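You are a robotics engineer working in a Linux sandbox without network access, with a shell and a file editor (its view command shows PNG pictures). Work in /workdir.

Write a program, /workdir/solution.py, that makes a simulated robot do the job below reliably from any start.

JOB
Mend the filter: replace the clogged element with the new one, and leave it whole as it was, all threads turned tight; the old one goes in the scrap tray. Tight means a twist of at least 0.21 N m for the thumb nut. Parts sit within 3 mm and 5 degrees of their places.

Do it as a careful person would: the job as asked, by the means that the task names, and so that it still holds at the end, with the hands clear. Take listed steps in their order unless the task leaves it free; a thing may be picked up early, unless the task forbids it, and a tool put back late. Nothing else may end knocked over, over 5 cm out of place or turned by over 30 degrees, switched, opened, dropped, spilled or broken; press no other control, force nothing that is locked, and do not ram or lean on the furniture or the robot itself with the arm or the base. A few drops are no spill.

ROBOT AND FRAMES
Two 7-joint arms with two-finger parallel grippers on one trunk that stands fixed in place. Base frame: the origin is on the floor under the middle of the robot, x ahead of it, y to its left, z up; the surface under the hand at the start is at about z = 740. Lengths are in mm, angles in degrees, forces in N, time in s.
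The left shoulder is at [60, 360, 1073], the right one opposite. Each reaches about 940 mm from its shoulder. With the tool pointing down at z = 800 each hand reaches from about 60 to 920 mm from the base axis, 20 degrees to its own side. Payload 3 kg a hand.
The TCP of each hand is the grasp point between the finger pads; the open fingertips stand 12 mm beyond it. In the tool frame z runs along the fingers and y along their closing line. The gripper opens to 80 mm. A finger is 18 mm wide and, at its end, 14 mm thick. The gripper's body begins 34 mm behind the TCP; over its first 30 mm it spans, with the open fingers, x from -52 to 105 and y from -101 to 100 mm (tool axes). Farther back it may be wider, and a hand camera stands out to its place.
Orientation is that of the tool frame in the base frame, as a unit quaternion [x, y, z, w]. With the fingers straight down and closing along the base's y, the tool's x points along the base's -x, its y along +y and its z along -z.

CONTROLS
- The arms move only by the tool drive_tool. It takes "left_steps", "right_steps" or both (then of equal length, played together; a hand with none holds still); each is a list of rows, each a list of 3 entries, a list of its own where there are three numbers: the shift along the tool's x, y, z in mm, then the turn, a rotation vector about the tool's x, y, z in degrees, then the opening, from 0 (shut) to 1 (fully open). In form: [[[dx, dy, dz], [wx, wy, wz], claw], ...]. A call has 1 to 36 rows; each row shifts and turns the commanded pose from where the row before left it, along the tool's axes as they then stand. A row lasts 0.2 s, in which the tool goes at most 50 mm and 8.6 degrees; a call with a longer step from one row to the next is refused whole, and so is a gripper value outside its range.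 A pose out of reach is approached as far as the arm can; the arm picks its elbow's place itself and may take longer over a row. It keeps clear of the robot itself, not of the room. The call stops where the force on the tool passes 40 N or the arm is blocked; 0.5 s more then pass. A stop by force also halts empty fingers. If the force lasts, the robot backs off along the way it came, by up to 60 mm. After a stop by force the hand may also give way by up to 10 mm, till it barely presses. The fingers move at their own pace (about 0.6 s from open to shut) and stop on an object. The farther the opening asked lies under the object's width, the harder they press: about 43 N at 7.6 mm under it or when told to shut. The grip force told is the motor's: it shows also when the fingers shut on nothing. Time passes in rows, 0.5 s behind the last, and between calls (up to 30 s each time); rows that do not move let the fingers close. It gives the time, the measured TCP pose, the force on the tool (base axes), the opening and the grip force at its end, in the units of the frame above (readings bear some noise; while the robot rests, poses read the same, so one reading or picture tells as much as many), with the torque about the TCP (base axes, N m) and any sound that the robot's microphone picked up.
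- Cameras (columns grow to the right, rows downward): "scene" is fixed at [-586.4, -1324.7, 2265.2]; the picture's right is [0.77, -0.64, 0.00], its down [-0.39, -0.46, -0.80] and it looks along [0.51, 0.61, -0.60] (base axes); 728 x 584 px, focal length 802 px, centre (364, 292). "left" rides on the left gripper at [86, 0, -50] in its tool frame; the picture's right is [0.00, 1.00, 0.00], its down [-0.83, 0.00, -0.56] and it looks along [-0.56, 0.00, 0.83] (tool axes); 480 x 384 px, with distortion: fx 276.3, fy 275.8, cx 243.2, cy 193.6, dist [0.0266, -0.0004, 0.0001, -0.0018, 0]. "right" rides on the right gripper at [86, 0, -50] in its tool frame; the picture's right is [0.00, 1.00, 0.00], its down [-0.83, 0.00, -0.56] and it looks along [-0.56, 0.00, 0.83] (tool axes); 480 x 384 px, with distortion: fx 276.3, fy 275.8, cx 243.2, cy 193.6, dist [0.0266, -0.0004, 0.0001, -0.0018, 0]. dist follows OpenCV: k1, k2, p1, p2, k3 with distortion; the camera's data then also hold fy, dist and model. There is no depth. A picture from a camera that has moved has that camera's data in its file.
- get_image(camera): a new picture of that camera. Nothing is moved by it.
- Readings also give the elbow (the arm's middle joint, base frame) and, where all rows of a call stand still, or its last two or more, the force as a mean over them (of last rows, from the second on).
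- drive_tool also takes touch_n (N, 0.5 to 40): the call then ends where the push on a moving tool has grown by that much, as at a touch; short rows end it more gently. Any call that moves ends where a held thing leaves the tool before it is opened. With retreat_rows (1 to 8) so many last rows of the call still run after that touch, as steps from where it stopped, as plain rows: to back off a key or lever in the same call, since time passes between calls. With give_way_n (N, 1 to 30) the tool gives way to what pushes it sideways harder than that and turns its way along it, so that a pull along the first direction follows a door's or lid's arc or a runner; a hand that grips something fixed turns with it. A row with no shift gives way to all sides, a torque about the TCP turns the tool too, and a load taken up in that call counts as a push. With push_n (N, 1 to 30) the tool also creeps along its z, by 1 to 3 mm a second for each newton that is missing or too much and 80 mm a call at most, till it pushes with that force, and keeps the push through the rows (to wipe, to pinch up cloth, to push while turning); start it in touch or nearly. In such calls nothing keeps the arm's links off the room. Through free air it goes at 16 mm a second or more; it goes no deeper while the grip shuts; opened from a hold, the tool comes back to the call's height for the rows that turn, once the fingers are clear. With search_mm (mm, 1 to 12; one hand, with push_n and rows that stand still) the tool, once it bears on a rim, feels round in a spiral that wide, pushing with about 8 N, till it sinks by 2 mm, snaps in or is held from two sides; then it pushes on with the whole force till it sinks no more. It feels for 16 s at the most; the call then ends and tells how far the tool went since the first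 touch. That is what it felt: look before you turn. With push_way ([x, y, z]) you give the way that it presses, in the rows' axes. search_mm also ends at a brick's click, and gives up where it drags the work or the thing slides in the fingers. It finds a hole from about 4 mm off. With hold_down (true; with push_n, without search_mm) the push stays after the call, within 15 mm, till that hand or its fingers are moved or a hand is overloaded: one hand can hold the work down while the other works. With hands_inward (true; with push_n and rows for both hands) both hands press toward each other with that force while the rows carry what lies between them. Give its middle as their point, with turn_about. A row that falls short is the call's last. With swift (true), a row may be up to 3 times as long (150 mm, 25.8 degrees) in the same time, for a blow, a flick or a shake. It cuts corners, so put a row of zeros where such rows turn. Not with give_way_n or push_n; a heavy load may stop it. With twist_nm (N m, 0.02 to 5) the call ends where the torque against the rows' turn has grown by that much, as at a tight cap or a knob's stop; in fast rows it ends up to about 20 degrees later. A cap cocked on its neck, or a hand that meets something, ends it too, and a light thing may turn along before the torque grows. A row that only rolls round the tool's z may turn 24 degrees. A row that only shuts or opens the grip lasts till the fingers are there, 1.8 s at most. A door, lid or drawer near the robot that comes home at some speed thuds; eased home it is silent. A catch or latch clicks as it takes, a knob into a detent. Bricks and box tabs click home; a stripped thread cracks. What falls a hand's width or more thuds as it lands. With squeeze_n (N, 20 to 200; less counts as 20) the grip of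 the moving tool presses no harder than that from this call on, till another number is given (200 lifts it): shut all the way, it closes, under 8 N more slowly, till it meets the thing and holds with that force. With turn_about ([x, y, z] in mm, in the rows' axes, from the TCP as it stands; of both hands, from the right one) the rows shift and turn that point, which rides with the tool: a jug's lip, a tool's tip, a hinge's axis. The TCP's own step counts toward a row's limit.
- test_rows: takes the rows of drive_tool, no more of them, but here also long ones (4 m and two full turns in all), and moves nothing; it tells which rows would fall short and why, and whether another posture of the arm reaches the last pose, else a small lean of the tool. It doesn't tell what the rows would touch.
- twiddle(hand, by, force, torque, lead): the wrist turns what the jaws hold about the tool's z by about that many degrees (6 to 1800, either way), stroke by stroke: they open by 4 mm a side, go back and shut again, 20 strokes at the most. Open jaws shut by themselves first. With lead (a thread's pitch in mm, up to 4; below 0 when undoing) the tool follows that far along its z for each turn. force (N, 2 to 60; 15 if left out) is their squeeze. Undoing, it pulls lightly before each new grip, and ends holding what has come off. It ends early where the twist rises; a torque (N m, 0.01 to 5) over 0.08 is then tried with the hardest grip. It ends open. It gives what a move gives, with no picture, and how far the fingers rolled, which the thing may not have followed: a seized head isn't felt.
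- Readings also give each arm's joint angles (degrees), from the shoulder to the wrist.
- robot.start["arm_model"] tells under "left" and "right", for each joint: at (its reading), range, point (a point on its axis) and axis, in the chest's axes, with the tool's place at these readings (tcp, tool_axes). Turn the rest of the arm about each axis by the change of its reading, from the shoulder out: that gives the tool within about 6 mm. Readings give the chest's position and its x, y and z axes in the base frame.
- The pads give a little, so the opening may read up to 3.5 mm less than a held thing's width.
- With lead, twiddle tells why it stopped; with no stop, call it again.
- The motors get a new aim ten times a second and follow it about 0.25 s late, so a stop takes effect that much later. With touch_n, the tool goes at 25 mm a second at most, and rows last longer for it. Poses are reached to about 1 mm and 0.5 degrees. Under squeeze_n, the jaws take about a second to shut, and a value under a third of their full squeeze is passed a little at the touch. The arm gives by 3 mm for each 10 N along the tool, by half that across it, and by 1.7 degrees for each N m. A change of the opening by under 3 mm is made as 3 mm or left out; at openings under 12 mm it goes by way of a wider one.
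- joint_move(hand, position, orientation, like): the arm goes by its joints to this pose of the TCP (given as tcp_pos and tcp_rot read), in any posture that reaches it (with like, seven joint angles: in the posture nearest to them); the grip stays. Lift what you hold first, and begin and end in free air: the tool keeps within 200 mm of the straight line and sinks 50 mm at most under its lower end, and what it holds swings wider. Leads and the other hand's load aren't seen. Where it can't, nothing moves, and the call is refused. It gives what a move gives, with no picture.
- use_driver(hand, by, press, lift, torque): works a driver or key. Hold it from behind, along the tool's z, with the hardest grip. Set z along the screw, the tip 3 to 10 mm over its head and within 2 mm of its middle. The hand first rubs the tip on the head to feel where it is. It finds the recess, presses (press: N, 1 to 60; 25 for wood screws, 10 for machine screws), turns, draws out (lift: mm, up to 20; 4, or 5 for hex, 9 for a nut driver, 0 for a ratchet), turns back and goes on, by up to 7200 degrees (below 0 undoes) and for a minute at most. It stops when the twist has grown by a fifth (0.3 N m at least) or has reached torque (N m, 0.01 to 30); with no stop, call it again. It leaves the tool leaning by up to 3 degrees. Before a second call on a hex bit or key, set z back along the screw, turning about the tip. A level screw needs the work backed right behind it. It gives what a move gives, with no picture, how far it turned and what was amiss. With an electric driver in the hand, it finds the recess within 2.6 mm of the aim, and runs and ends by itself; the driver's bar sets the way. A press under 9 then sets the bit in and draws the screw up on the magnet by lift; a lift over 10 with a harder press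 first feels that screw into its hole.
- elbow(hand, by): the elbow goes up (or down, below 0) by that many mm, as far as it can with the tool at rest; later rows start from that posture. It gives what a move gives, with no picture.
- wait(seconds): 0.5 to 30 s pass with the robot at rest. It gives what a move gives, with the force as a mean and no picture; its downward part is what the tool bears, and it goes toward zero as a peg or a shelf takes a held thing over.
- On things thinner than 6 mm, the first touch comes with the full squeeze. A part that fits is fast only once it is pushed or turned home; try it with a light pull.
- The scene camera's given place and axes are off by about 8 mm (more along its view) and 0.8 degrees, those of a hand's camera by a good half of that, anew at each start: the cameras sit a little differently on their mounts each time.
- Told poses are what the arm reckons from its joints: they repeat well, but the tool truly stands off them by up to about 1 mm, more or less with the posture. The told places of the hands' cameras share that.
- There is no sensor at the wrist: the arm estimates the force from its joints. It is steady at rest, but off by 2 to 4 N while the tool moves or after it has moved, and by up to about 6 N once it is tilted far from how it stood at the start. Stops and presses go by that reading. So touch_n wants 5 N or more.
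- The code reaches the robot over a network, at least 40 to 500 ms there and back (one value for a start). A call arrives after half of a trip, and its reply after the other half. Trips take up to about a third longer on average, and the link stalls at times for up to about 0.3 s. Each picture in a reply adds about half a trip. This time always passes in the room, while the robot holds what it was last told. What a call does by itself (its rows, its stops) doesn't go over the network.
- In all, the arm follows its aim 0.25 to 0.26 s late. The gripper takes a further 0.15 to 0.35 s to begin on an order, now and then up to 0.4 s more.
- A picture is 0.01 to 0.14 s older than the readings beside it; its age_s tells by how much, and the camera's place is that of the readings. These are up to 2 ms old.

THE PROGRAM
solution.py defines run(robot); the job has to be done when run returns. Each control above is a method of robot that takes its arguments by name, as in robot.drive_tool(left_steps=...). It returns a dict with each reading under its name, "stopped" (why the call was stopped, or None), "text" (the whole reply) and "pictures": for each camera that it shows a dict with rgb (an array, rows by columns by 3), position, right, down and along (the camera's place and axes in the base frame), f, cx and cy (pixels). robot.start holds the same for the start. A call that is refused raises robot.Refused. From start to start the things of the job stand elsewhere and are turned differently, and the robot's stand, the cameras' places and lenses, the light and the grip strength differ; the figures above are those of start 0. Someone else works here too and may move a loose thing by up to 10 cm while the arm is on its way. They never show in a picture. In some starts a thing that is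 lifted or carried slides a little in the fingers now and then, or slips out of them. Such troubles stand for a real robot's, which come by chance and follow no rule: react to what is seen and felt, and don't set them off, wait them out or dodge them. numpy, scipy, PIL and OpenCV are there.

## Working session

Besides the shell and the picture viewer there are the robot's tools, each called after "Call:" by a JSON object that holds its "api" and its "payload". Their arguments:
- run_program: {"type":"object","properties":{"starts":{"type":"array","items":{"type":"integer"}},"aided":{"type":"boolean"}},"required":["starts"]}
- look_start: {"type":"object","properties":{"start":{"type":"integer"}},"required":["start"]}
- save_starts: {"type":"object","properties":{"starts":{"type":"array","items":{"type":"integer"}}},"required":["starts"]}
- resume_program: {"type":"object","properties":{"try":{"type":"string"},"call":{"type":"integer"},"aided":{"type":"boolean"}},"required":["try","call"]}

Start 0 reads:
time: 0.0
left_tcp_pos: [658.8, 202.9, 1162.2]
left_tcp_rot: [0.0, 1.0, 0.0, 0.0]
left_force: [0.0, 0.0, 0.0]
left_wrist_torque: [0.0, 0.0, 0.0]
left_opening: 80.2
left_grasp_force: 0.0
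left_joint angles: [8.9, 10.5, 6.4, 91.6, -1.2, 78.0, 15.5]
left_elbow: [195.1, 330.2, 1368.8]
right_tcp_pos: [481.4, -256.2, 1165.2]
right_tcp_rot: [0.001, 1.0, 0.0, -0.001]
right_force: [0.0, 0.0, 0.0]
right_wrist_torque: [0.0, 0.0, 0.0]
right_opening: 80.2
right_grasp_force: 0.0
right_joint angles: [7.3, -22.8, 5.6, 128.3, 2.2, 74.5, 12.0]
right_elbow: [13.0, -358.1, 1396.1]
chest position: [0.1, -0.1, 1072.9]
chest axes: [[1.0, 0.0, 0.0], [0.0, 1.0, 0.0], [0.0, 0.0, 1.0]]
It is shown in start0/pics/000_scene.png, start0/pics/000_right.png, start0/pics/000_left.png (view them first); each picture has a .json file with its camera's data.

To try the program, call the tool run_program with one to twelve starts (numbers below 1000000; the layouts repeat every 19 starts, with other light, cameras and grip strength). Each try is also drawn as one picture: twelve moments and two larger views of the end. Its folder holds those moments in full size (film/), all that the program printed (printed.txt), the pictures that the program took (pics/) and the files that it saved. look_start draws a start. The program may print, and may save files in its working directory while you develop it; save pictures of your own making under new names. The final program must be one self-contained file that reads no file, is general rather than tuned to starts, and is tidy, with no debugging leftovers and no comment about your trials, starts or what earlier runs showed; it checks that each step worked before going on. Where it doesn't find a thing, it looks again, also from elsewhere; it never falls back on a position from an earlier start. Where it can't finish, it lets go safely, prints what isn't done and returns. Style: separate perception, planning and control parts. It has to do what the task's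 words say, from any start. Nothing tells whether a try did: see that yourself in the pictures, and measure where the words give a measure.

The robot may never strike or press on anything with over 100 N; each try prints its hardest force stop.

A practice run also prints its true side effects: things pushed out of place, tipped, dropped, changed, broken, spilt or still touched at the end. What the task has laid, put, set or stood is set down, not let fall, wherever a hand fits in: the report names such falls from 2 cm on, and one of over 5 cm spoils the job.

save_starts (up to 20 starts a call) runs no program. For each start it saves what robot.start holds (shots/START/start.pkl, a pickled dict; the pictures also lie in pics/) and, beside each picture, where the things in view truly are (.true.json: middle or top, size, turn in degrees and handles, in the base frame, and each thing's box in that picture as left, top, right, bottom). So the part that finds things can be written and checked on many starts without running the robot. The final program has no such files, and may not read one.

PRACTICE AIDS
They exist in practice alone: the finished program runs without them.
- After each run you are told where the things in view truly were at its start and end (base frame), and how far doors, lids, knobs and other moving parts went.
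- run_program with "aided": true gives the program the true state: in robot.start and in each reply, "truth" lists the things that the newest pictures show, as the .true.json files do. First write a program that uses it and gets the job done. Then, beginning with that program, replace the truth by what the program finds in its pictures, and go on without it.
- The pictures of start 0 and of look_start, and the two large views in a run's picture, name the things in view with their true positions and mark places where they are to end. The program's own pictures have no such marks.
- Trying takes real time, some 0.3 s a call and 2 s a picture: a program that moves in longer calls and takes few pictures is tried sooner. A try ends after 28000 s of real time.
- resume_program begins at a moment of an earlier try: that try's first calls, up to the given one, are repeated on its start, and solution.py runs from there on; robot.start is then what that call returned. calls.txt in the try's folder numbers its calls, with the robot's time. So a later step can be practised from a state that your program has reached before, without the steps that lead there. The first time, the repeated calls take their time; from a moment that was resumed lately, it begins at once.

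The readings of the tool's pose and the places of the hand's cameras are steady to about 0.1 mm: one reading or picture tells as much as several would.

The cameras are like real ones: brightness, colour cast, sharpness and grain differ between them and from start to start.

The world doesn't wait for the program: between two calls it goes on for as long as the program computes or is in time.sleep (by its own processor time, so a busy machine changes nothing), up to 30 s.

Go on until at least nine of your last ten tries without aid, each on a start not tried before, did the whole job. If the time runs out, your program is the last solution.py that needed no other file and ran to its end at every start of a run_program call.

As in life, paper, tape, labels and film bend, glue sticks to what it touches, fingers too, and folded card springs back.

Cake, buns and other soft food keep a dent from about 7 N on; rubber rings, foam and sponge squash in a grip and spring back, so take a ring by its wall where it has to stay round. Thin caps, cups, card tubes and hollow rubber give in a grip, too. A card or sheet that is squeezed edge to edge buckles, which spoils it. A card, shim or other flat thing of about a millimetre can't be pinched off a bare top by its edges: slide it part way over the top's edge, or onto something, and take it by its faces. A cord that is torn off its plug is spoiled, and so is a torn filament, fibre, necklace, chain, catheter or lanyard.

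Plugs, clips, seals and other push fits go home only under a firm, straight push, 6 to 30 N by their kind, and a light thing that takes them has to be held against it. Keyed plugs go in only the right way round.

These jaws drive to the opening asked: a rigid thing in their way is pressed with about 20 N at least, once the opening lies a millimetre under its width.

```bash
cd /workdir; ls -laR . | head -50; cat start0/pics/*.json
```

```text
.:
total 16
drwxr-xr-x  4 agent agent 4096 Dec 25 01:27 .
drwxr-xr-x 22 root  root  4096 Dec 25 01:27 ..
drwxr-xr-x  2 agent agent 4096 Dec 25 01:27 pics
drwxr-xr-x  3 agent agent 4096 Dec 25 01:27 start0

./pics:
total 8
drwxr-xr-x 2 agent agent 4096 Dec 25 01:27 .
drwxr-xr-x 4 agent agent 4096 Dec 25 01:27 ..

./start0:
total 12
drwxr-xr-x 3 agent agent 4096 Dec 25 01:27 .
drwxr-xr-x 4 agent agent 4096 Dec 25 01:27 ..
drwxr-xr-x 2 agent agent 4096 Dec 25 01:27 pics

./start0/pics:
total 1064
drwxr-xr-x 2 agent agent   4096 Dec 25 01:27 .
drwxr-xr-x 3 agent agent   4096 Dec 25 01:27 ..
-rw-r--r-- 1 agent agent    272 Jan  1  1970 000_left.json
-rw-r--r-- 1 agent agent 267156 Jan  1  1970 000_left.png
-rw-r--r-- 1 agent agent    271 Jan  1  1970 000_right.json
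-rw-r--r-- 1 agent agent 280377 Jan  1  1970 000_right.png
-rw-r--r-- 1 agent agent    197 Jan  1  1970 000_scene.json
-rw-r--r-- 1 agent agent 515621 Jan  1  1970 000_scene.png
{"position": [572.6, 203.5, 1212.9], "right": [-0.0019, 1.0, 0.0003], "down": [0.8271, 0.0014, 0.5621], "along": [0.5621, 0.0013, -0.8271], "f": 276.3, "cx": 243.2, "cy": 193.6, "fy": 275.8, "dist": [0.0266, -0.0004, 0.0001, -0.0018, 0], "model": "radial", "age_s": 0.037}{"position": [394.8, -256.5, 1216.0], "right": [-0.0001, 1.0, -0.0001], "down": [0.8274, 0.0001, 0.5615], "along": [0.5615, 0.0, -0.8274], "f": 276.3, "cx": 243.2, "cy": 193.6, "fy": 275.8, "dist": [0.0266, -0.0004, 0.0001, -0.0018, 0], "model": "radial", "age_s": 0.017}{"position": [-586.4, -1324.7, 2265.2], "right": [0.7669, -0.6418, 0.0], "down": [-0.3857, -0.4609, -0.7993], "along": [0.5129, 0.613, -0.601], "f": 802.3, "cx": 364.0, "cy": 292.0, "age_s": 0.017}
```

View /workdir/start0/pics/000_scene.png

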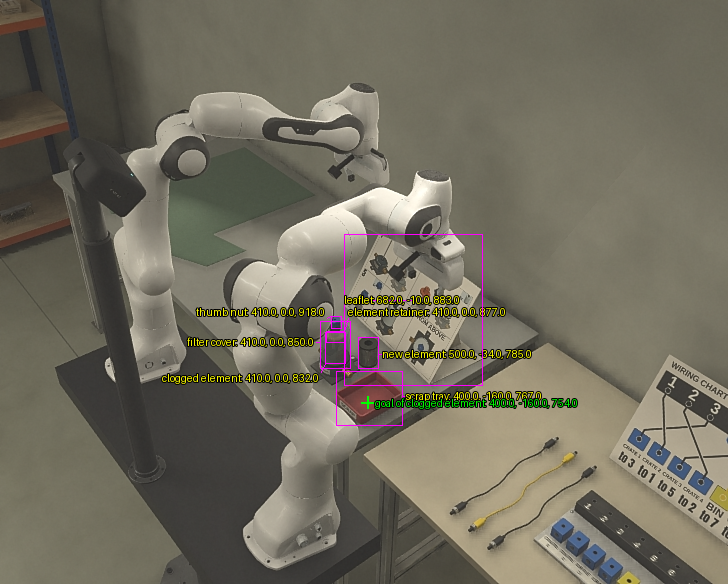

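View /workdir/start0/pics/000_right.png

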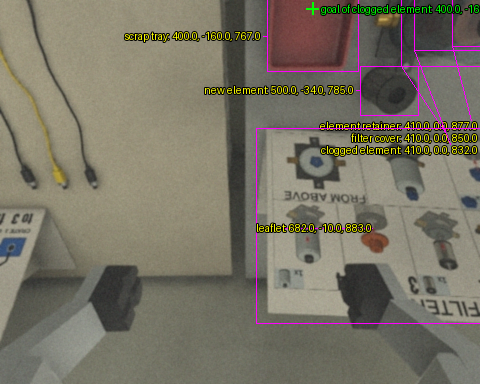

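View /workdir/start0/pics/000_left.png

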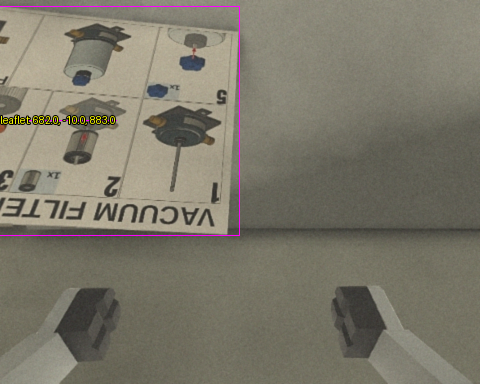

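Call:
{"api": "save_starts", "payload": {"starts": [0,1,2,3,4,5,6,7,8,9,10,11,12,13,14,15,16,17,18]}}

```text
shots/0: start.pkl, pics/000_scene.true.json, pics/000_right.true.json, pics/000_left.true.json
shots/1: start.pkl, pics/000_scene.true.json, pics/000_right.true.json, pics/000_left.true.json
shots/2: start.pkl, pics/000_scene.true.json, pics/000_right.true.json, pics/000_left.true.json
shots/3: start.pkl, pics/000_scene.true.json, pics/000_right.true.json, pics/000_left.true.json
shots/4: start.pkl, pics/000_scene.true.json, pics/000_right.true.json, pics/000_left.true.json
shots/5: start.pkl, pics/000_scene.true.json, pics/000_right.true.json, pics/000_left.true.json
shots/6: start.pkl, pics/000_scene.true.json, pics/000_right.true.json, pics/000_left.true.json
shots/7: start.pkl, pics/000_scene.true.json, pics/000_right.true.json, pics/000_left.true.json
shots/8: start.pkl, pics/000_scene.true.json, pics/000_right.true.json, pics/000_left.true.json
shots/9: start.pkl, pics/000_scene.true.json, pics/000_right.true.json, pics/000_left.true.json
shots/10: start.pkl, pics/000_scene.true.json, pics/000_right.true.json, pics/000_left.true.json
shots/11: start.pkl, pics/000_scene.true.json, pics/000_right.true.json, pics/000_left.true.json
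shots/12: start.pkl, pics/000_scene.true.json, pics/000_right.true.json, pics/000_left.true.json
shots/13: start.pkl, pics/000_scene.true.json, pics/000_right.true.json, pics/000_left.true.json
shots/14: start.pkl, pics/000_scene.true.json, pics/000_right.true.json, pics/000_left.true.json
shots/15: start.pkl, pics/000_scene.true.json, pics/000_right.true.json, pics/000_left.true.json
shots/16: start.pkl, pics/000_scene.true.json, pics/000_right.true.json, pics/000_left.true.json
shots/17: start.pkl, pics/000_scene.true.json, pics/000_right.true.json, pics/000_left.true.json
shots/18: start.pkl, pics/000_scene.true.json, pics/000_right.true.json, pics/000_left.true.json
```

Call:
{"api": "look_start", "payload": {"start": 1}}

```text
time: 0.0
left_tcp_pos: [606.5, 345.4, 1211.4]
left_tcp_rot: [-0.001, 1.0, 0.0, 0.0]
left_force: [0.0, 0.0, 0.0]
left_wrist_torque: [0.0, 0.0, 0.0]
left_opening: 80.0
left_grasp_force: 0.1
left_joint angles: [1.8, -2.8, -0.2, 101.2, 0.0, 81.6, 1.6]
left_elbow: [126.9, 358.1, 1393.1]
right_tcp_pos: [651.5, -148.8, 1195.5]
right_tcp_rot: [-0.001, 1.0, 0.0, -0.001]
right_force: [0.0, 0.0, 0.0]
right_wrist_torque: [0.0, 0.0, 0.0]
right_opening: 80.0
right_grasp_force: 0.1
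right_joint angles: [15.6, 12.6, 4.7, 83.8, -1.0, 83.6, 20.2]
right_elbow: [202.1, -313.1, 1363.1]
chest position: [0.1, 0.1, 1073.0]
chest axes: [[1.0, 0.0004, 0.0], [-0.0004, 1.0, 0.0], [0.0, 0.0, 1.0]]
pictures: runs/002_start1/pics/000_scene.png, runs/002_start1/pics/000_right.png, runs/002_start1/pics/000_left.png
```

```bash
cd /workdir; cat shots/0/pics/000_scene.true.json; echo; cat shots/1/pics/000_scene.true.json; echo; python3 -c "
import pickle
d=pickle.load(open('shots/0/start.pkl','rb'))
for k,v in d.items():
    if k!='pictures': print(k, v)
print({k:{kk:(vv if kk!='rgb' else vv.shape) for kk,vv in v.items()} for k,v in d['pictures'].items()})
"; nproc; free -g; python3 --version; pip list 2>/dev/null
```

```text
{"time_s": 0.0, "things": [{"name": "new element", "centre": [500.0, -34.0, 785.0], "size": [54.0, 54.0, 70.0], "yaw": -78.0, "tilt": 0, "foot_top_z": [750.0, 820.0], "box": [358, 337, 378, 368]}, {"name": "element retainer", "centre": [410.0, 0.0, 877.0], "size": [46.0, 46.0, 21.0], "yaw": -90.0, "tilt": 0, "foot_top_z": [867.0, 888.0], "box": [326, 331, 344, 342]}, {"name": "filter cover", "centre": [410.0, 0.0, 850.0], "size": [81.0, 81.0, 121.0], "yaw": -90.0, "tilt": 0, "foot_top_z": [790.0, 910.0], "box": [320, 321, 350, 368]}, {"name": "thumb nut", "centre": [410.0, 0.0, 918.0], "size": [32.0, 32.0, 16.0], "yaw": -90.0, "tilt": 0, "foot_top_z": [910.0, 926.0], "box": [331, 316, 341, 328]}, {"name": "clogged element", "centre": [410.0, 0.0, 832.0], "size": [54.0, 54.0, 70.0], "yaw": -90.0, "tilt": 0, "foot_top_z": [797.0, 867.0], "box": [325, 332, 345, 363]}, {"name": "scrap tray", "top": [400.0, -160.0, 754.0], "size": [100.0, 130.0], "yaw": -90.0}, {"name": "leaflet", "centre": [682.0, -10.0, 883.0], "size": [420.0, 193.0, 265.0], "yaw":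 -94.0, "tilt": 0, "foot_top_z": [750.0, 1015.0], "box": [344, 234, 482, 385]}, {"name": "scrap tray", "centre": [400.0, -160.0, 767.0], "size": [110.0, 140.0, 35.0], "yaw": -90.0, "tilt": 0, "foot_top_z": [750.0, 785.0], "box": [336, 371, 402, 425]}]}
{"time_s": 0.0, "things": [{"name": "new element", "centre": [344.0, 222.0, 785.0], "size": [54.0, 54.0, 70.0], "yaw": -101.0, "tilt": 0, "foot_top_z": [750.0, 820.0], "box": [242, 358, 280, 411]}, {"name": "element retainer", "centre": [410.0, 50.0, 877.0], "size": [46.0, 46.0, 21.0], "yaw": -90.0, "tilt": 0, "foot_top_z": [867.0, 888.0], "box": [360, 363, 391, 387]}, {"name": "filter cover", "centre": [410.0, 50.0, 850.0], "size": [81.0, 81.0, 121.0], "yaw": -90.0, "tilt": 0, "foot_top_z": [790.0, 910.0], "box": [348, 346, 404, 425]}, {"name": "thumb nut", "centre": [410.0, 50.0, 918.0], "size": [32.0, 32.0, 16.0], "yaw": -90.0, "tilt": 0, "foot_top_z": [910.0, 926.0], "box": [366, 343, 389, 367]}, {"name": "clogged element", "centre": [410.0, 50.0, 832.0], "size": [54.0, 54.0, 70.0], "yaw": -90.0, "tilt": 0, "foot_top_z": [797.0, 867.0], "box": [357, 362, 394, 415]}, {"name": "scrap tray", "top": [400.0, -110.0, 754.0], "size": [100.0, 130.0], "yaw": -90.0}, {"name": "leaflet", "centre": [657.0, 59.0, 883.0], "size": [420.0, 193.0, 265.0], "yaw": -103.0, "tilt": 0, "foot_top_z": [750.0, 1015.0], "box": [322, 131, 594, 415]}]}
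stopped None
text time: 0.0
left_tcp_pos: [658.8, 202.9, 1162.2]
left_tcp_rot: [0.0, 1.0, 0.0, 0.0]
left_force: [0.0, 0.0, 0.0]
left_wrist_torque: [0.0, 0.0, 0.0]
left_opening: 80.2
left_grasp_force: 0.0
left_joint angles: [8.9, 10.5, 6.4, 91.6, -1.2, 78.0, 15.5]
left_elbow: [195.1, 330.2, 1368.8]
right_tcp_pos: [481.4, -256.2, 1165.2]
right_tcp_rot: [0.001, 1.0, 0.0, -0.001]
right_force: [0.0, 0.0, 0.0]
right_wrist_torque: [0.0, 0.0, 0.0]
right_opening: 80.2
right_grasp_force: 0.0
right_joint angles: [7.3, -22.8, 5.6, 128.3, 2.2, 74.5, 12.0]
right_elbow: [13.0, -358.1, 1396.1]
chest position: [0.1, -0.1, 1072.9]
chest axes: [[1.0, 0.0, 0.0], [0.0, 1.0, 0.0], [0.0, 0.0, 1.0]]
time 0.0
left_tcp_pos [658.8, 202.9, 1162.2]
left_tcp_rot [0.0, 1.0, 0.0, 0.0]
left_force [0.0, 0.0, 0.0]
left_wrist_torque [0.0, 0.0, 0.0]
left_opening 80.2
left_grasp_force 0.0
left_joint angles [8.9, 10.5, 6.4, 91.6, -1.2, 78.0, 15.5]
left_elbow [195.1, 330.2, 1368.8]
right_tcp_pos [481.4, -256.2, 1165.2]
right_tcp_rot [0.001, 1.0, 0.0, -0.001]
right_force [0.0, 0.0, 0.0]
right_wrist_torque [0.0, 0.0, 0.0]
right_opening 80.2
right_grasp_force 0.0
right_joint angles [7.3, -22.8, 5.6, 128.3, 2.2, 74.5, 12.0]
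right_elbow [13.0, -358.1, 1396.1]
chest position [0.1, -0.1, 1072.9]
chest axes [[1.0, 0.0, 0.0], [0.0, 1.0, 0.0], [0.0, 0.0, 1.0]]
arm_model {'left': {'at': [8.89, 10.51, 6.44, 91.6, -1.19, 77.99, 15.49], 'range': [[-164.0, 164.0], [-99.0, 99.0], [-164.0, 164.0], [6.0, 174.0], [-164.0, 164.0], [-33.0, 179.0], [-209.0, 119.0]], 'point': [[60.0, 360.0, 0.0], [60.0, 360.0, 0.0], [116.9, 351.1, 310.7], [195.1, 329.5, 295.8], [574.1, 226.4, 296.3], [574.1, 226.4, 296.3], [658.9, 202.9, 189.3]], 'axis': [[0.0, 0.0, -1.0], [0.1545, 0.988, 0.0], [-0.1802, 0.0282, -0.9832], [0.2624, 0.9647, -0.0204], [-0.9426, 0.2608, 0.2085], [0.2667, 0.9638, -0.0002], [0.0004, 0.0001, 1.0]], 'slides': [False, False, False, False, False, False, False], 'tcp': [658.9, 202.9, 89.3], 'tool_axes': [[-1.0, -0.0005, 0.0004], [-0.0005, 1.0, -0.0001], [-0.0004, -0.0001, -1.0]]}, 'right': {'at': [7.31, -22.81, 5.62, 128.33, 2.24, 74.46, 11.95], 'range': [[-164.0, 164.0], [-99.0, 99.0], [-164.0, 164.0], [6.0, 174.0], [-164.0, 164.0], [-33.0, 179.0], [-209.0, 119.0]], 'point': [[60.0, -360.0, 0.0], [60.0, -360.0, 0.0], [-61.5, -375.6, 291.3], [12.5, -357.9, 323.1], [395.5, -274.1, 299.2], [395.5, -274.1, 299.2], [481.5, -256.0, 192.1]], 'axis': [[0.0, 0.0, 1.0], [-0.1272, 0.9919, 0.0], [-0.3845, -0.0493, 0.9218], [-0.216, 0.9756, -0.0379], [0.9425, 0.1982, -0.2691], [-0.2059, 0.9786, -0.0002], [-0.0011, -0.0005, -1.0]], 'slides': [False, False, False, False, False, False, False], 'tcp': [481.4, -256.0, 92.1], 'tool_axes': [[-1.0, 0.0012, 0.0011], [0.0012, 1.0, -0.0005], [-0.0011, -0.0005, -1.0]]}}
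{'scene': {'position': array([ -586.4, -1324.7,  2265.2]), 'right': array([ 0.7669, -0.6418,  0.    ]), 'down': array([-0.3857, -0.4609, -0.7993]), 'along': array([ 0.5129,  0.613 , -0.601 ]), 'f': 802.3, 'cx': 364.0, 'cy': 292.0, 'age_s': 0.017, 'rgb': (584, 728, 3)}, 'right': {'position': array([ 394.8, -256.5, 1216. ]), 'right': array([-1.e-04,  1.e+00, -1.e-04]), 'down': array([8.274e-01, 1.000e-04, 5.615e-01]), 'along': array([ 0.5615,  0.    , -0.8274]), 'f': 276.3, 'cx': 243.2, 'cy': 193.6, 'fy': 275.8, 'dist': array([ 0.0266, -0.0004,  0.0001, -0.0018,  0.    ]), 'model': 'radial', 'age_s': 0.017, 'rgb': (384, 480, 3)}, 'left': {'position': array([ 572.6,  203.5, 1212.9]), 'right': array([-1.9e-03,  1.0e+00,  3.0e-04]), 'down': array([0.8271, 0.0014, 0.5621]), 'along': array([ 0.5621,  0.0013, -0.8271]), 'f': 276.3, 'cx': 243.2, 'cy': 193.6, 'fy': 275.8, 'dist': array([ 0.0266, -0.0004,  0.0001, -0.0018,  0.    ]), 'model': 'radial', 'age_s': 0.037, 'rgb': (384, 480, 3)}}
2
               total        used        free      shared  buff/cache   available
Mem:               3           0           3           0           0           3
Swap:              0           0           0
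Python 3.13.15
```

View /workdir/runs/002_start1/pics/000_scene.png

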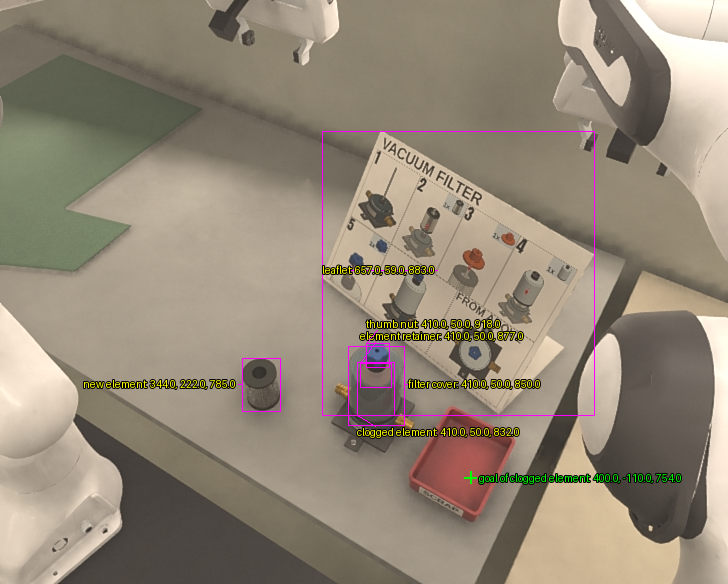

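```bash
cd /workdir; cat > summ.py <<'E'
import json,pickle,numpy as np,sys,glob
from PIL import Image
for s in range(19):
    d=pickle.load(open(f'shots/{s}/start.pkl','rb'))
    th={}
    for c in ['scene','left','right']:
        for t in json.load(open(f'shots/{s}/pics/000_{c}.true.json'))['things']:
            if 'centre' in t: th[t['name']]=t
    print('==',s,'cam',d['pictures']['scene']['position'],d['pictures']['scene']['f'],d['pictures']['scene']['rgb'].shape,'L',d['left_tcp_pos'],'R',d['right_tcp_pos'],d['chest position'])
    for n,t in th.items(): print('   ',n,t['centre'],t['size'],t['yaw'],t['tilt'],t['foot_top_z'])
ims=[pickle.load(open(f'shots/{s}/start.pkl','rb'))['pictures']['scene']['rgb'] for s in range(19)]
for k in range(0,19,6):
    W=Image.new('RGB',(728*3,584*2))
    for i,im in enumerate(ims[k:k+6]): W.paste(Image.fromarray(im),((i%3)*728,(i//3)*584))
    W.save(f'pics/scenes{k}.png')
E
python3 summ.py
```

```text
== 0 cam [ -586.4 -1324.7  2265.2] 802.3 (584, 728, 3) L [658.8, 202.9, 1162.2] R [481.4, -256.2, 1165.2] [0.1, -0.1, 1072.9]
    new element [500.0, -34.0, 785.0] [54.0, 54.0, 70.0] -78.0 0 [750.0, 820.0]
    element retainer [410.0, 0.0, 877.0] [46.0, 46.0, 21.0] -90.0 0 [867.0, 888.0]
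    filter cover [410.0, 0.0, 850.0] [81.0, 81.0, 121.0] -90.0 0 [790.0, 910.0]
    thumb nut [410.0, 0.0, 918.0] [32.0, 32.0, 16.0] -90.0 0 [910.0, 926.0]
    clogged element [410.0, 0.0, 832.0] [54.0, 54.0, 70.0] -90.0 0 [797.0, 867.0]
    leaflet [682.0, -10.0, 883.0] [420.0, 193.0, 265.0] -94.0 0 [750.0, 1015.0]
    scrap tray [400.0, -160.0, 767.0] [110.0, 140.0, 35.0] -90.0 0 [750.0, 785.0]
== 1 cam [ -62.2 -199.1 1668.8] 645.1 (584, 728, 3) L [606.5, 345.4, 1211.4] R [651.5, -148.8, 1195.5] [0.1, 0.1, 1073.0]
    new element [344.0, 222.0, 785.0] [54.0, 54.0, 70.0] -101.0 0 [750.0, 820.0]
    element retainer [410.0, 50.0, 877.0] [46.0, 46.0, 21.0] -90.0 0 [867.0, 888.0]
    filter cover [410.0, 50.0, 850.0] [81.0, 81.0, 121.0] -90.0 0 [790.0, 910.0]
    thumb nut [410.0, 50.0, 918.0] [32.0, 32.0, 16.0] -90.0 0 [910.0, 926.0]
    clogged element [410.0, 50.0, 832.0] [54.0, 54.0, 70.0] -90.0 0 [797.0, 867.0]
    leaflet [657.0, 59.0, 883.0] [420.0, 193.0, 265.0] -103.0 0 [750.0, 1015.0]
== 2 cam [ 269.1 -475.7 1517.7] 692.0 (584, 728, 3) L [516.6, 222.6, 1184.4] R [568.2, -195.6, 1211.3] [-0.1, -0.1, 1073.2]
    new element [600.0, 178.0, 785.0] [54.0, 54.0, 70.0] 133.0 0 [750.0, 820.0]
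    element retainer [560.0, 50.0, 877.0] [46.0, 46.0, 21.0] -90.0 0 [867.0, 888.0]
    filter cover [560.0, 50.0, 850.0] [81.0, 81.0, 121.0] -90.0 0 [790.0, 910.0]
    thumb nut [560.0, 50.0, 918.0] [32.0, 32.0, 16.0] -90.0 0 [910.0, 926.0]
    clogged element [560.0, 50.0, 832.0] [54.0, 54.0, 70.0] -90.0 0 [797.0, 867.0]
== 3 cam [-9.0000e-01 -9.3680e+02  1.5393e+03] 802.3 (584, 728, 3) L [619.4, 295.9, 1115.0] R [501.8, -265.9, 1134.3] [-0.0, 0.1, 1072.8]
    new element [431.0, 149.0, 785.0] [54.0, 54.0, 70.0] -147.0 0 [750.0, 820.0]
    element retainer [460.0, 0.0, 877.0] [46.0, 46.0, 21.0] -90.0 0 [867.0, 888.0]
    filter cover [460.0, 0.0, 850.0] [81.0, 81.0, 121.0] -90.0 0 [790.0, 910.0]
    thumb nut [460.0, 0.0, 918.0] [32.0, 32.0, 16.0] -90.0 0 [910.0, 926.0]
    clogged element [460.0, 0.0, 832.0] [54.0, 54.0, 70.0] -90.0 0 [797.0, 867.0]
    leaflet [719.0, 111.0, 883.0] [420.0, 193.0, 265.0] -90.0 0 [750.0, 1015.0]
    scrap tray [450.0, -160.0, 767.0] [110.0, 140.0, 35.0] -90.0 0 [750.0, 785.0]
== 4 cam [ 219.7 -536.4 1402.1] 802.3 (584, 728, 3) L [577.1, 338.1, 1194.3] R [626.5, -99.1, 1123.1] [0.1, -0.0, 1073.0]
    new element [475.0, 284.0, 785.0] [54.0, 54.0, 70.0] -59.0 0 [750.0, 820.0]
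    element retainer [460.0, 100.0, 877.0] [46.0, 46.0, 21.0] -90.0 0 [867.0, 888.0]
    filter cover [460.0, 100.0, 850.0] [81.0, 81.0, 121.0] -90.0 0 [790.0, 910.0]
    thumb nut [460.0, 100.0, 918.0] [32.0, 32.0, 16.0] -90.0 0 [910.0, 926.0]
    clogged element [460.0, 100.0, 832.0] [54.0, 54.0, 70.0] -90.0 0 [797.0, 867.0]
    leaflet [692.0, 167.0, 883.0] [420.0, 193.0, 265.0] -73.0 0 [750.0, 1015.0]
    scrap tray [450.0, -60.0, 767.0] [110.0, 140.0, 35.0] -90.0 0 [750.0, 785.0]
== 5 cam [ -41.8 -630.5 1508.2] 802.3 (584, 728, 3) L [544.3, 20.2, 1119.8] R [460.1, -334.1, 1107.4] [-0.2, -0.1, 1073.0]
    new element [330.0, -128.0, 785.0] [54.0, 54.0, 70.0] -5.0 0 [750.0, 820.0]
    element retainer [460.0, -100.0, 877.0] [46.0, 46.0, 21.0] -90.0 0 [867.0, 888.0]
    filter cover [460.0, -100.0, 850.0] [81.0, 81.0, 121.0] -90.0 0 [790.0, 910.0]
    thumb nut [460.0, -100.0, 918.0] [32.0, 32.0, 16.0] -90.0 0 [910.0, 926.0]
    clogged element [460.0, -100.0, 832.0] [54.0, 54.0, 70.0] -90.0 0 [797.0, 867.0]
    leaflet [672.0, -50.0, 883.0] [420.0, 193.0, 265.0] -88.0 0 [750.0, 1015.0]
    scrap tray [450.0, -260.0, 767.0] [110.0, 140.0, 35.0] -90.0 0 [750.0, 785.0]
== 6 cam [ 276.4 -843.9 1650.5] 802.3 (584, 728, 3) L [556.2, 274.9, 1190.6] R [560.4, -212.5, 1159.7] [0.1, 0.1, 1073.1]
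    new element [650.0, 144.0, 785.0] [54.0, 54.0, 70.0] -121.0 0 [750.0, 820.0]
    element retainer [610.0, 0.0, 877.0] [46.0, 46.0, 21.0] -90.0 0 [867.0, 888.0]
    filter cover [610.0, 0.0, 850.0] [81.0, 81.0, 121.0] -90.0 0 [790.0, 910.0]
    thumb nut [610.0, 0.0, 918.0] [32.0, 32.0, 16.0] -90.0 0 [910.0, 926.0]
    clogged element [610.0, 0.0, 832.0] [54.0, 54.0, 70.0] -90.0 0 [797.0, 867.0]
    scrap tray [600.0, -160.0, 767.0] [110.0, 140.0, 35.0] -90.0 0 [750.0, 785.0]
== 7 cam [ 295.9 -528.6 1549.1] 747.8 (584, 728, 3) L [519.2, 216.1, 1169.4] R [566.4, -214.7, 1168.3] [-0.1, 0.3, 1073.0]
    new element [403.0, 114.0, 785.0] [54.0, 54.0, 70.0] -8.0 0 [750.0, 820.0]
    element retainer [410.0, 0.0, 877.0] [46.0, 46.0, 21.0] -90.0 0 [867.0, 888.0]
    filter cover [410.0, 0.0, 850.0] [81.0, 81.0, 121.0] -90.0 0 [790.0, 910.0]
    thumb nut [410.0, 0.0, 918.0] [32.0, 32.0, 16.0] -90.0 0 [910.0, 926.0]
    clogged element [410.0, 0.0, 832.0] [54.0, 54.0, 70.0] -90.0 0 [797.0, 867.0]
    leaflet [705.0, 19.0, 883.0] [420.0, 193.0, 265.0] -83.0 0 [750.0, 1015.0]
    scrap tray [400.0, -160.0, 767.0] [110.0, 140.0, 35.0] -90.0 0 [750.0, 785.0]
== 8 cam [ 635.4 -617.2 1465.4] 682.7 (584, 728, 3) L [525.7, 273.3, 1210.4] R [576.8, -194.2, 1207.8] [-0.0, 0.0, 1073.0]
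    new element [740.0, 142.0, 785.0] [54.0, 54.0, 70.0] 110.0 0 [750.0, 820.0]
    element retainer [710.0, 0.0, 877.0] [46.0, 46.0, 21.0] -90.0 0 [867.0, 888.0]
    filter cover [710.0, 0.0, 850.0] [81.0, 81.0, 121.0] -90.0 0 [790.0, 910.0]
    thumb nut [710.0, 0.0, 918.0] [32.0, 32.0, 16.0] -90.0 0 [910.0, 926.0]
    clogged element [710.0, 0.0, 832.0] [54.0, 54.0, 70.0] -90.0 0 [797.0, 867.0]
== 9 cam [ -13.5 -984.2 1579.1] 802.3 (584, 728, 3) L [573.3, 127.0, 1150.7] R [593.5, -309.1, 1199.6] [0.2, -0.0, 1073.0]
    new element [439.0, 105.0, 785.0] [54.0, 54.0, 70.0] 144.0 0 [750.0, 820.0]
    element retainer [460.0, -50.0, 877.0] [46.0, 46.0, 21.0] -90.0 0 [867.0, 888.0]
    filter cover [460.0, -50.0, 850.0] [81.0, 81.0, 121.0] -90.0 0 [790.0, 910.0]
    thumb nut [460.0, -50.0, 918.0] [32.0, 32.0, 16.0] -90.0 0 [910.0, 926.0]
    clogged element [460.0, -50.0, 832.0] [54.0, 54.0, 70.0] -90.0 0 [797.0, 867.0]
    leaflet [687.0, 76.0, 883.0] [420.0, 193.0, 265.0] -85.0 0 [750.0, 1015.0]
== 10 cam [ 318.7  584.3 1596. ] 698.8 (584, 728, 3) L [595.3, 273.9, 1208.4] R [614.6, -306.2, 1157.0] [-0.1, 0.1, 1073.1]
    new element [345.0, 157.0, 785.0] [54.0, 54.0, 70.0] -159.0 0 [750.0, 820.0]
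    element retainer [460.0, 0.0, 877.0] [46.0, 46.0, 21.0] -90.0 0 [867.0, 888.0]
    filter cover [460.0, 0.0, 850.0] [81.0, 81.0, 121.0] -90.0 0 [790.0, 910.0]
    thumb nut [460.0, 0.0, 918.0] [32.0, 32.0, 16.0] -90.0 0 [910.0, 926.0]
    clogged element [460.0, 0.0, 832.0] [54.0, 54.0, 70.0] -90.0 0 [797.0, 867.0]
== 11 cam [ 363.9  706.3 1470.1] 727.8 (584, 728, 3) L [583.4, 273.3, 1107.5] R [507.5, -136.9, 1184.5] [-0.0, -0.1, 1073.0]
    new element [400.0, 169.0, 785.0] [54.0, 54.0, 70.0] 89.0 0 [750.0, 820.0]
    element retainer [410.0, 50.0, 877.0] [46.0, 46.0, 21.0] -90.0 0 [867.0, 888.0]
    filter cover [410.0, 50.0, 850.0] [81.0, 81.0, 121.0] -90.0 0 [790.0, 910.0]
    thumb nut [410.0, 50.0, 918.0] [32.0, 32.0, 16.0] -90.0 0 [910.0, 926.0]
    clogged element [410.0, 50.0, 832.0] [54.0, 54.0, 70.0] -90.0 0 [797.0, 867.0]
    leaflet [670.0, 103.0, 883.0] [420.0, 193.0, 265.0] -106.0 0 [750.0, 1015.0]
    scrap tray [400.0, -110.0, 767.0] [110.0, 140.0, 35.0] -90.0 0 [750.0, 785.0]
== 12 cam [ 444.7  722.2 1872.2] 802.3 (584, 728, 3) L [501.7, 242.8, 1105.0] R [589.4, -161.0, 1103.1] [0.1, 0.0, 1073.1]
    new element [785.0, 174.0, 785.0] [54.0, 54.0, 70.0] 121.0 0 [750.0, 820.0]
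    element retainer [760.0, 50.0, 877.0] [46.0, 46.0, 21.0] -90.0 0 [867.0, 888.0]
    filter cover [760.0, 50.0, 850.0] [81.0, 81.0, 121.0] -90.0 0 [790.0, 910.0]
    thumb nut [760.0, 50.0, 918.0] [32.0, 32.0, 16.0] -90.0 0 [910.0, 926.0]
    clogged element [760.0, 50.0, 832.0] [54.0, 54.0, 70.0] -90.0 0 [797.0, 867.0]
    scrap tray [750.0, -110.0, 767.0] [110.0, 140.0, 35.0] -90.0 0 [750.0, 785.0]
== 13 cam [ 480.2  711.2 1453.4] 790.4 (584, 728, 3) L [546.7, 233.5, 1123.1] R [522.8, -171.1, 1160.2] [-0.0, -0.0, 1073.1]
    new element [683.0, 144.0, 785.0] [54.0, 54.0, 70.0] -4.0 0 [750.0, 820.0]
    element retainer [760.0, 50.0, 877.0] [46.0, 46.0, 21.0] -90.0 0 [867.0, 888.0]
    filter cover [760.0, 50.0, 850.0] [81.0, 81.0, 121.0] -90.0 0 [790.0, 910.0]
    thumb nut [760.0, 50.0, 918.0] [32.0, 32.0, 16.0] -90.0 0 [910.0, 926.0]
    clogged element [760.0, 50.0, 832.0] [54.0, 54.0, 70.0] -90.0 0 [797.0, 867.0]
== 14 cam [-135.4 -816.2 1667.3] 802.3 (584, 728, 3) L [509.1, 148.7, 1180.2] R [509.5, -285.0, 1164.9] [-0.0, 0.1, 1073.0]
    new element [401.0, 97.0, 785.0] [54.0, 54.0, 70.0] 51.0 0 [750.0, 820.0]
    element retainer [410.0, 0.0, 877.0] [46.0, 46.0, 21.0] -90.0 0 [867.0, 888.0]
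    filter cover [410.0, 0.0, 850.0] [81.0, 81.0, 121.0] -90.0 0 [790.0, 910.0]
    thumb nut [410.0, 0.0, 918.0] [32.0, 32.0, 16.0] -90.0 0 [910.0, 926.0]
    clogged element [410.0, 0.0, 832.0] [54.0, 54.0, 70.0] -90.0 0 [797.0, 867.0]
    leaflet [680.0, 70.0, 883.0] [420.0, 193.0, 265.0] -81.0 0 [750.0, 1015.0]
    scrap tray [400.0, -160.0, 767.0] [110.0, 140.0, 35.0] -90.0 0 [750.0, 785.0]
== 15 cam [ 133.1 -540.1 1535. ] 802.3 (584, 728, 3) L [478.3, 189.3, 1158.2] R [532.6, -244.9, 1155.8] [-0.1, 0.0, 1073.2]
    new element [383.0, 134.0, 785.0] [54.0, 54.0, 70.0] -13.0 0 [750.0, 820.0]
    element retainer [410.0, -50.0, 877.0] [46.0, 46.0, 21.0] -90.0 0 [867.0, 888.0]
    filter cover [410.0, -50.0, 850.0] [81.0, 81.0, 121.0] -90.0 0 [790.0, 910.0]
    thumb nut [410.0, -50.0, 918.0] [32.0, 32.0, 16.0] -90.0 0 [910.0, 926.0]
    clogged element [410.0, -50.0, 832.0] [54.0, 54.0, 70.0] -90.0 0 [797.0, 867.0]
    scrap tray [400.0, -210.0, 767.0] [110.0, 140.0, 35.0] -90.0 0 [750.0, 785.0]
    leaflet [709.0, -5.0, 883.0] [420.0, 193.0, 265.0] -78.0 0 [750.0, 1015.0]
== 16 cam [-377.8  635.2 2286.5] 802.3 (584, 728, 3) L [504.8, 200.3, 1176.1] R [570.4, -264.7, 1180.3] [0.0, 0.0, 1073.1]
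    element retainer [410.0, 0.0, 877.0] [46.0, 46.0, 21.0] -90.0 0 [867.0, 888.0]
    filter cover [410.0, 0.0, 850.0] [81.0, 81.0, 121.0] -90.0 0 [790.0, 910.0]
    thumb nut [410.0, 0.0, 918.0] [32.0, 32.0, 16.0] -90.0 0 [910.0, 926.0]
    clogged element [410.0, 0.0, 832.0] [54.0, 54.0, 70.0] -90.0 0 [797.0, 867.0]
    leaflet [651.0, 93.0, 883.0] [420.0, 193.0, 265.0] -90.0 0 [750.0, 1015.0]
== 17 cam [ 104.7 -607.6 1527.9] 795.6 (584, 728, 3) L [628.8, 196.1, 1185.5] R [521.1, -352.7, 1180.4] [0.1, 0.1, 1073.1]
    new element [493.0, 60.0, 785.0] [54.0, 54.0, 70.0] -98.0 0 [750.0, 820.0]
    element retainer [510.0, -50.0, 877.0] [46.0, 46.0, 21.0] -90.0 0 [867.0, 888.0]
    filter cover [510.0, -50.0, 850.0] [81.0, 81.0, 121.0] -90.0 0 [790.0, 910.0]
    thumb nut [510.0, -50.0, 918.0] [32.0, 32.0, 16.0] -90.0 0 [910.0, 926.0]
    clogged element [510.0, -50.0, 832.0] [54.0, 54.0, 70.0] -90.0 0 [797.0, 867.0]
    leaflet [713.0, -42.0, 883.0] [420.0, 193.0, 265.0] -82.0 0 [750.0, 1015.0]
    scrap tray [500.0, -210.0, 767.0] [110.0, 140.0, 35.0] -90.0 0 [750.0, 785.0]
== 18 cam [ 165.9  538.3 1448.3] 760.5 (584, 728, 3) L [544.6, 177.4, 1113.2] R [555.0, -355.2, 1143.5] [0.1, -0.2, 1072.9]
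    new element [379.0, 79.0, 785.0] [54.0, 54.0, 70.0] -36.0 0 [750.0, 820.0]
    element retainer [410.0, -50.0, 877.0] [46.0, 46.0, 21.0] -90.0 0 [867.0, 888.0]
    filter cover [410.0, -50.0, 850.0] [81.0, 81.0, 121.0] -90.0 0 [790.0, 910.0]
    thumb nut [410.0, -50.0, 918.0] [32.0, 32.0, 16.0] -90.0 0 [910.0, 926.0]
    clogged element [410.0, -50.0, 832.0] [54.0, 54.0, 70.0] -90.0 0 [797.0, 867.0]
    leaflet [663.0, -53.0, 883.0] [420.0, 193.0, 265.0] -101.0 0 [750.0, 1015.0]
    scrap tray [400.0, -210.0, 767.0] [110.0, 140.0, 35.0] -90.0 0 [750.0, 785.0]
```

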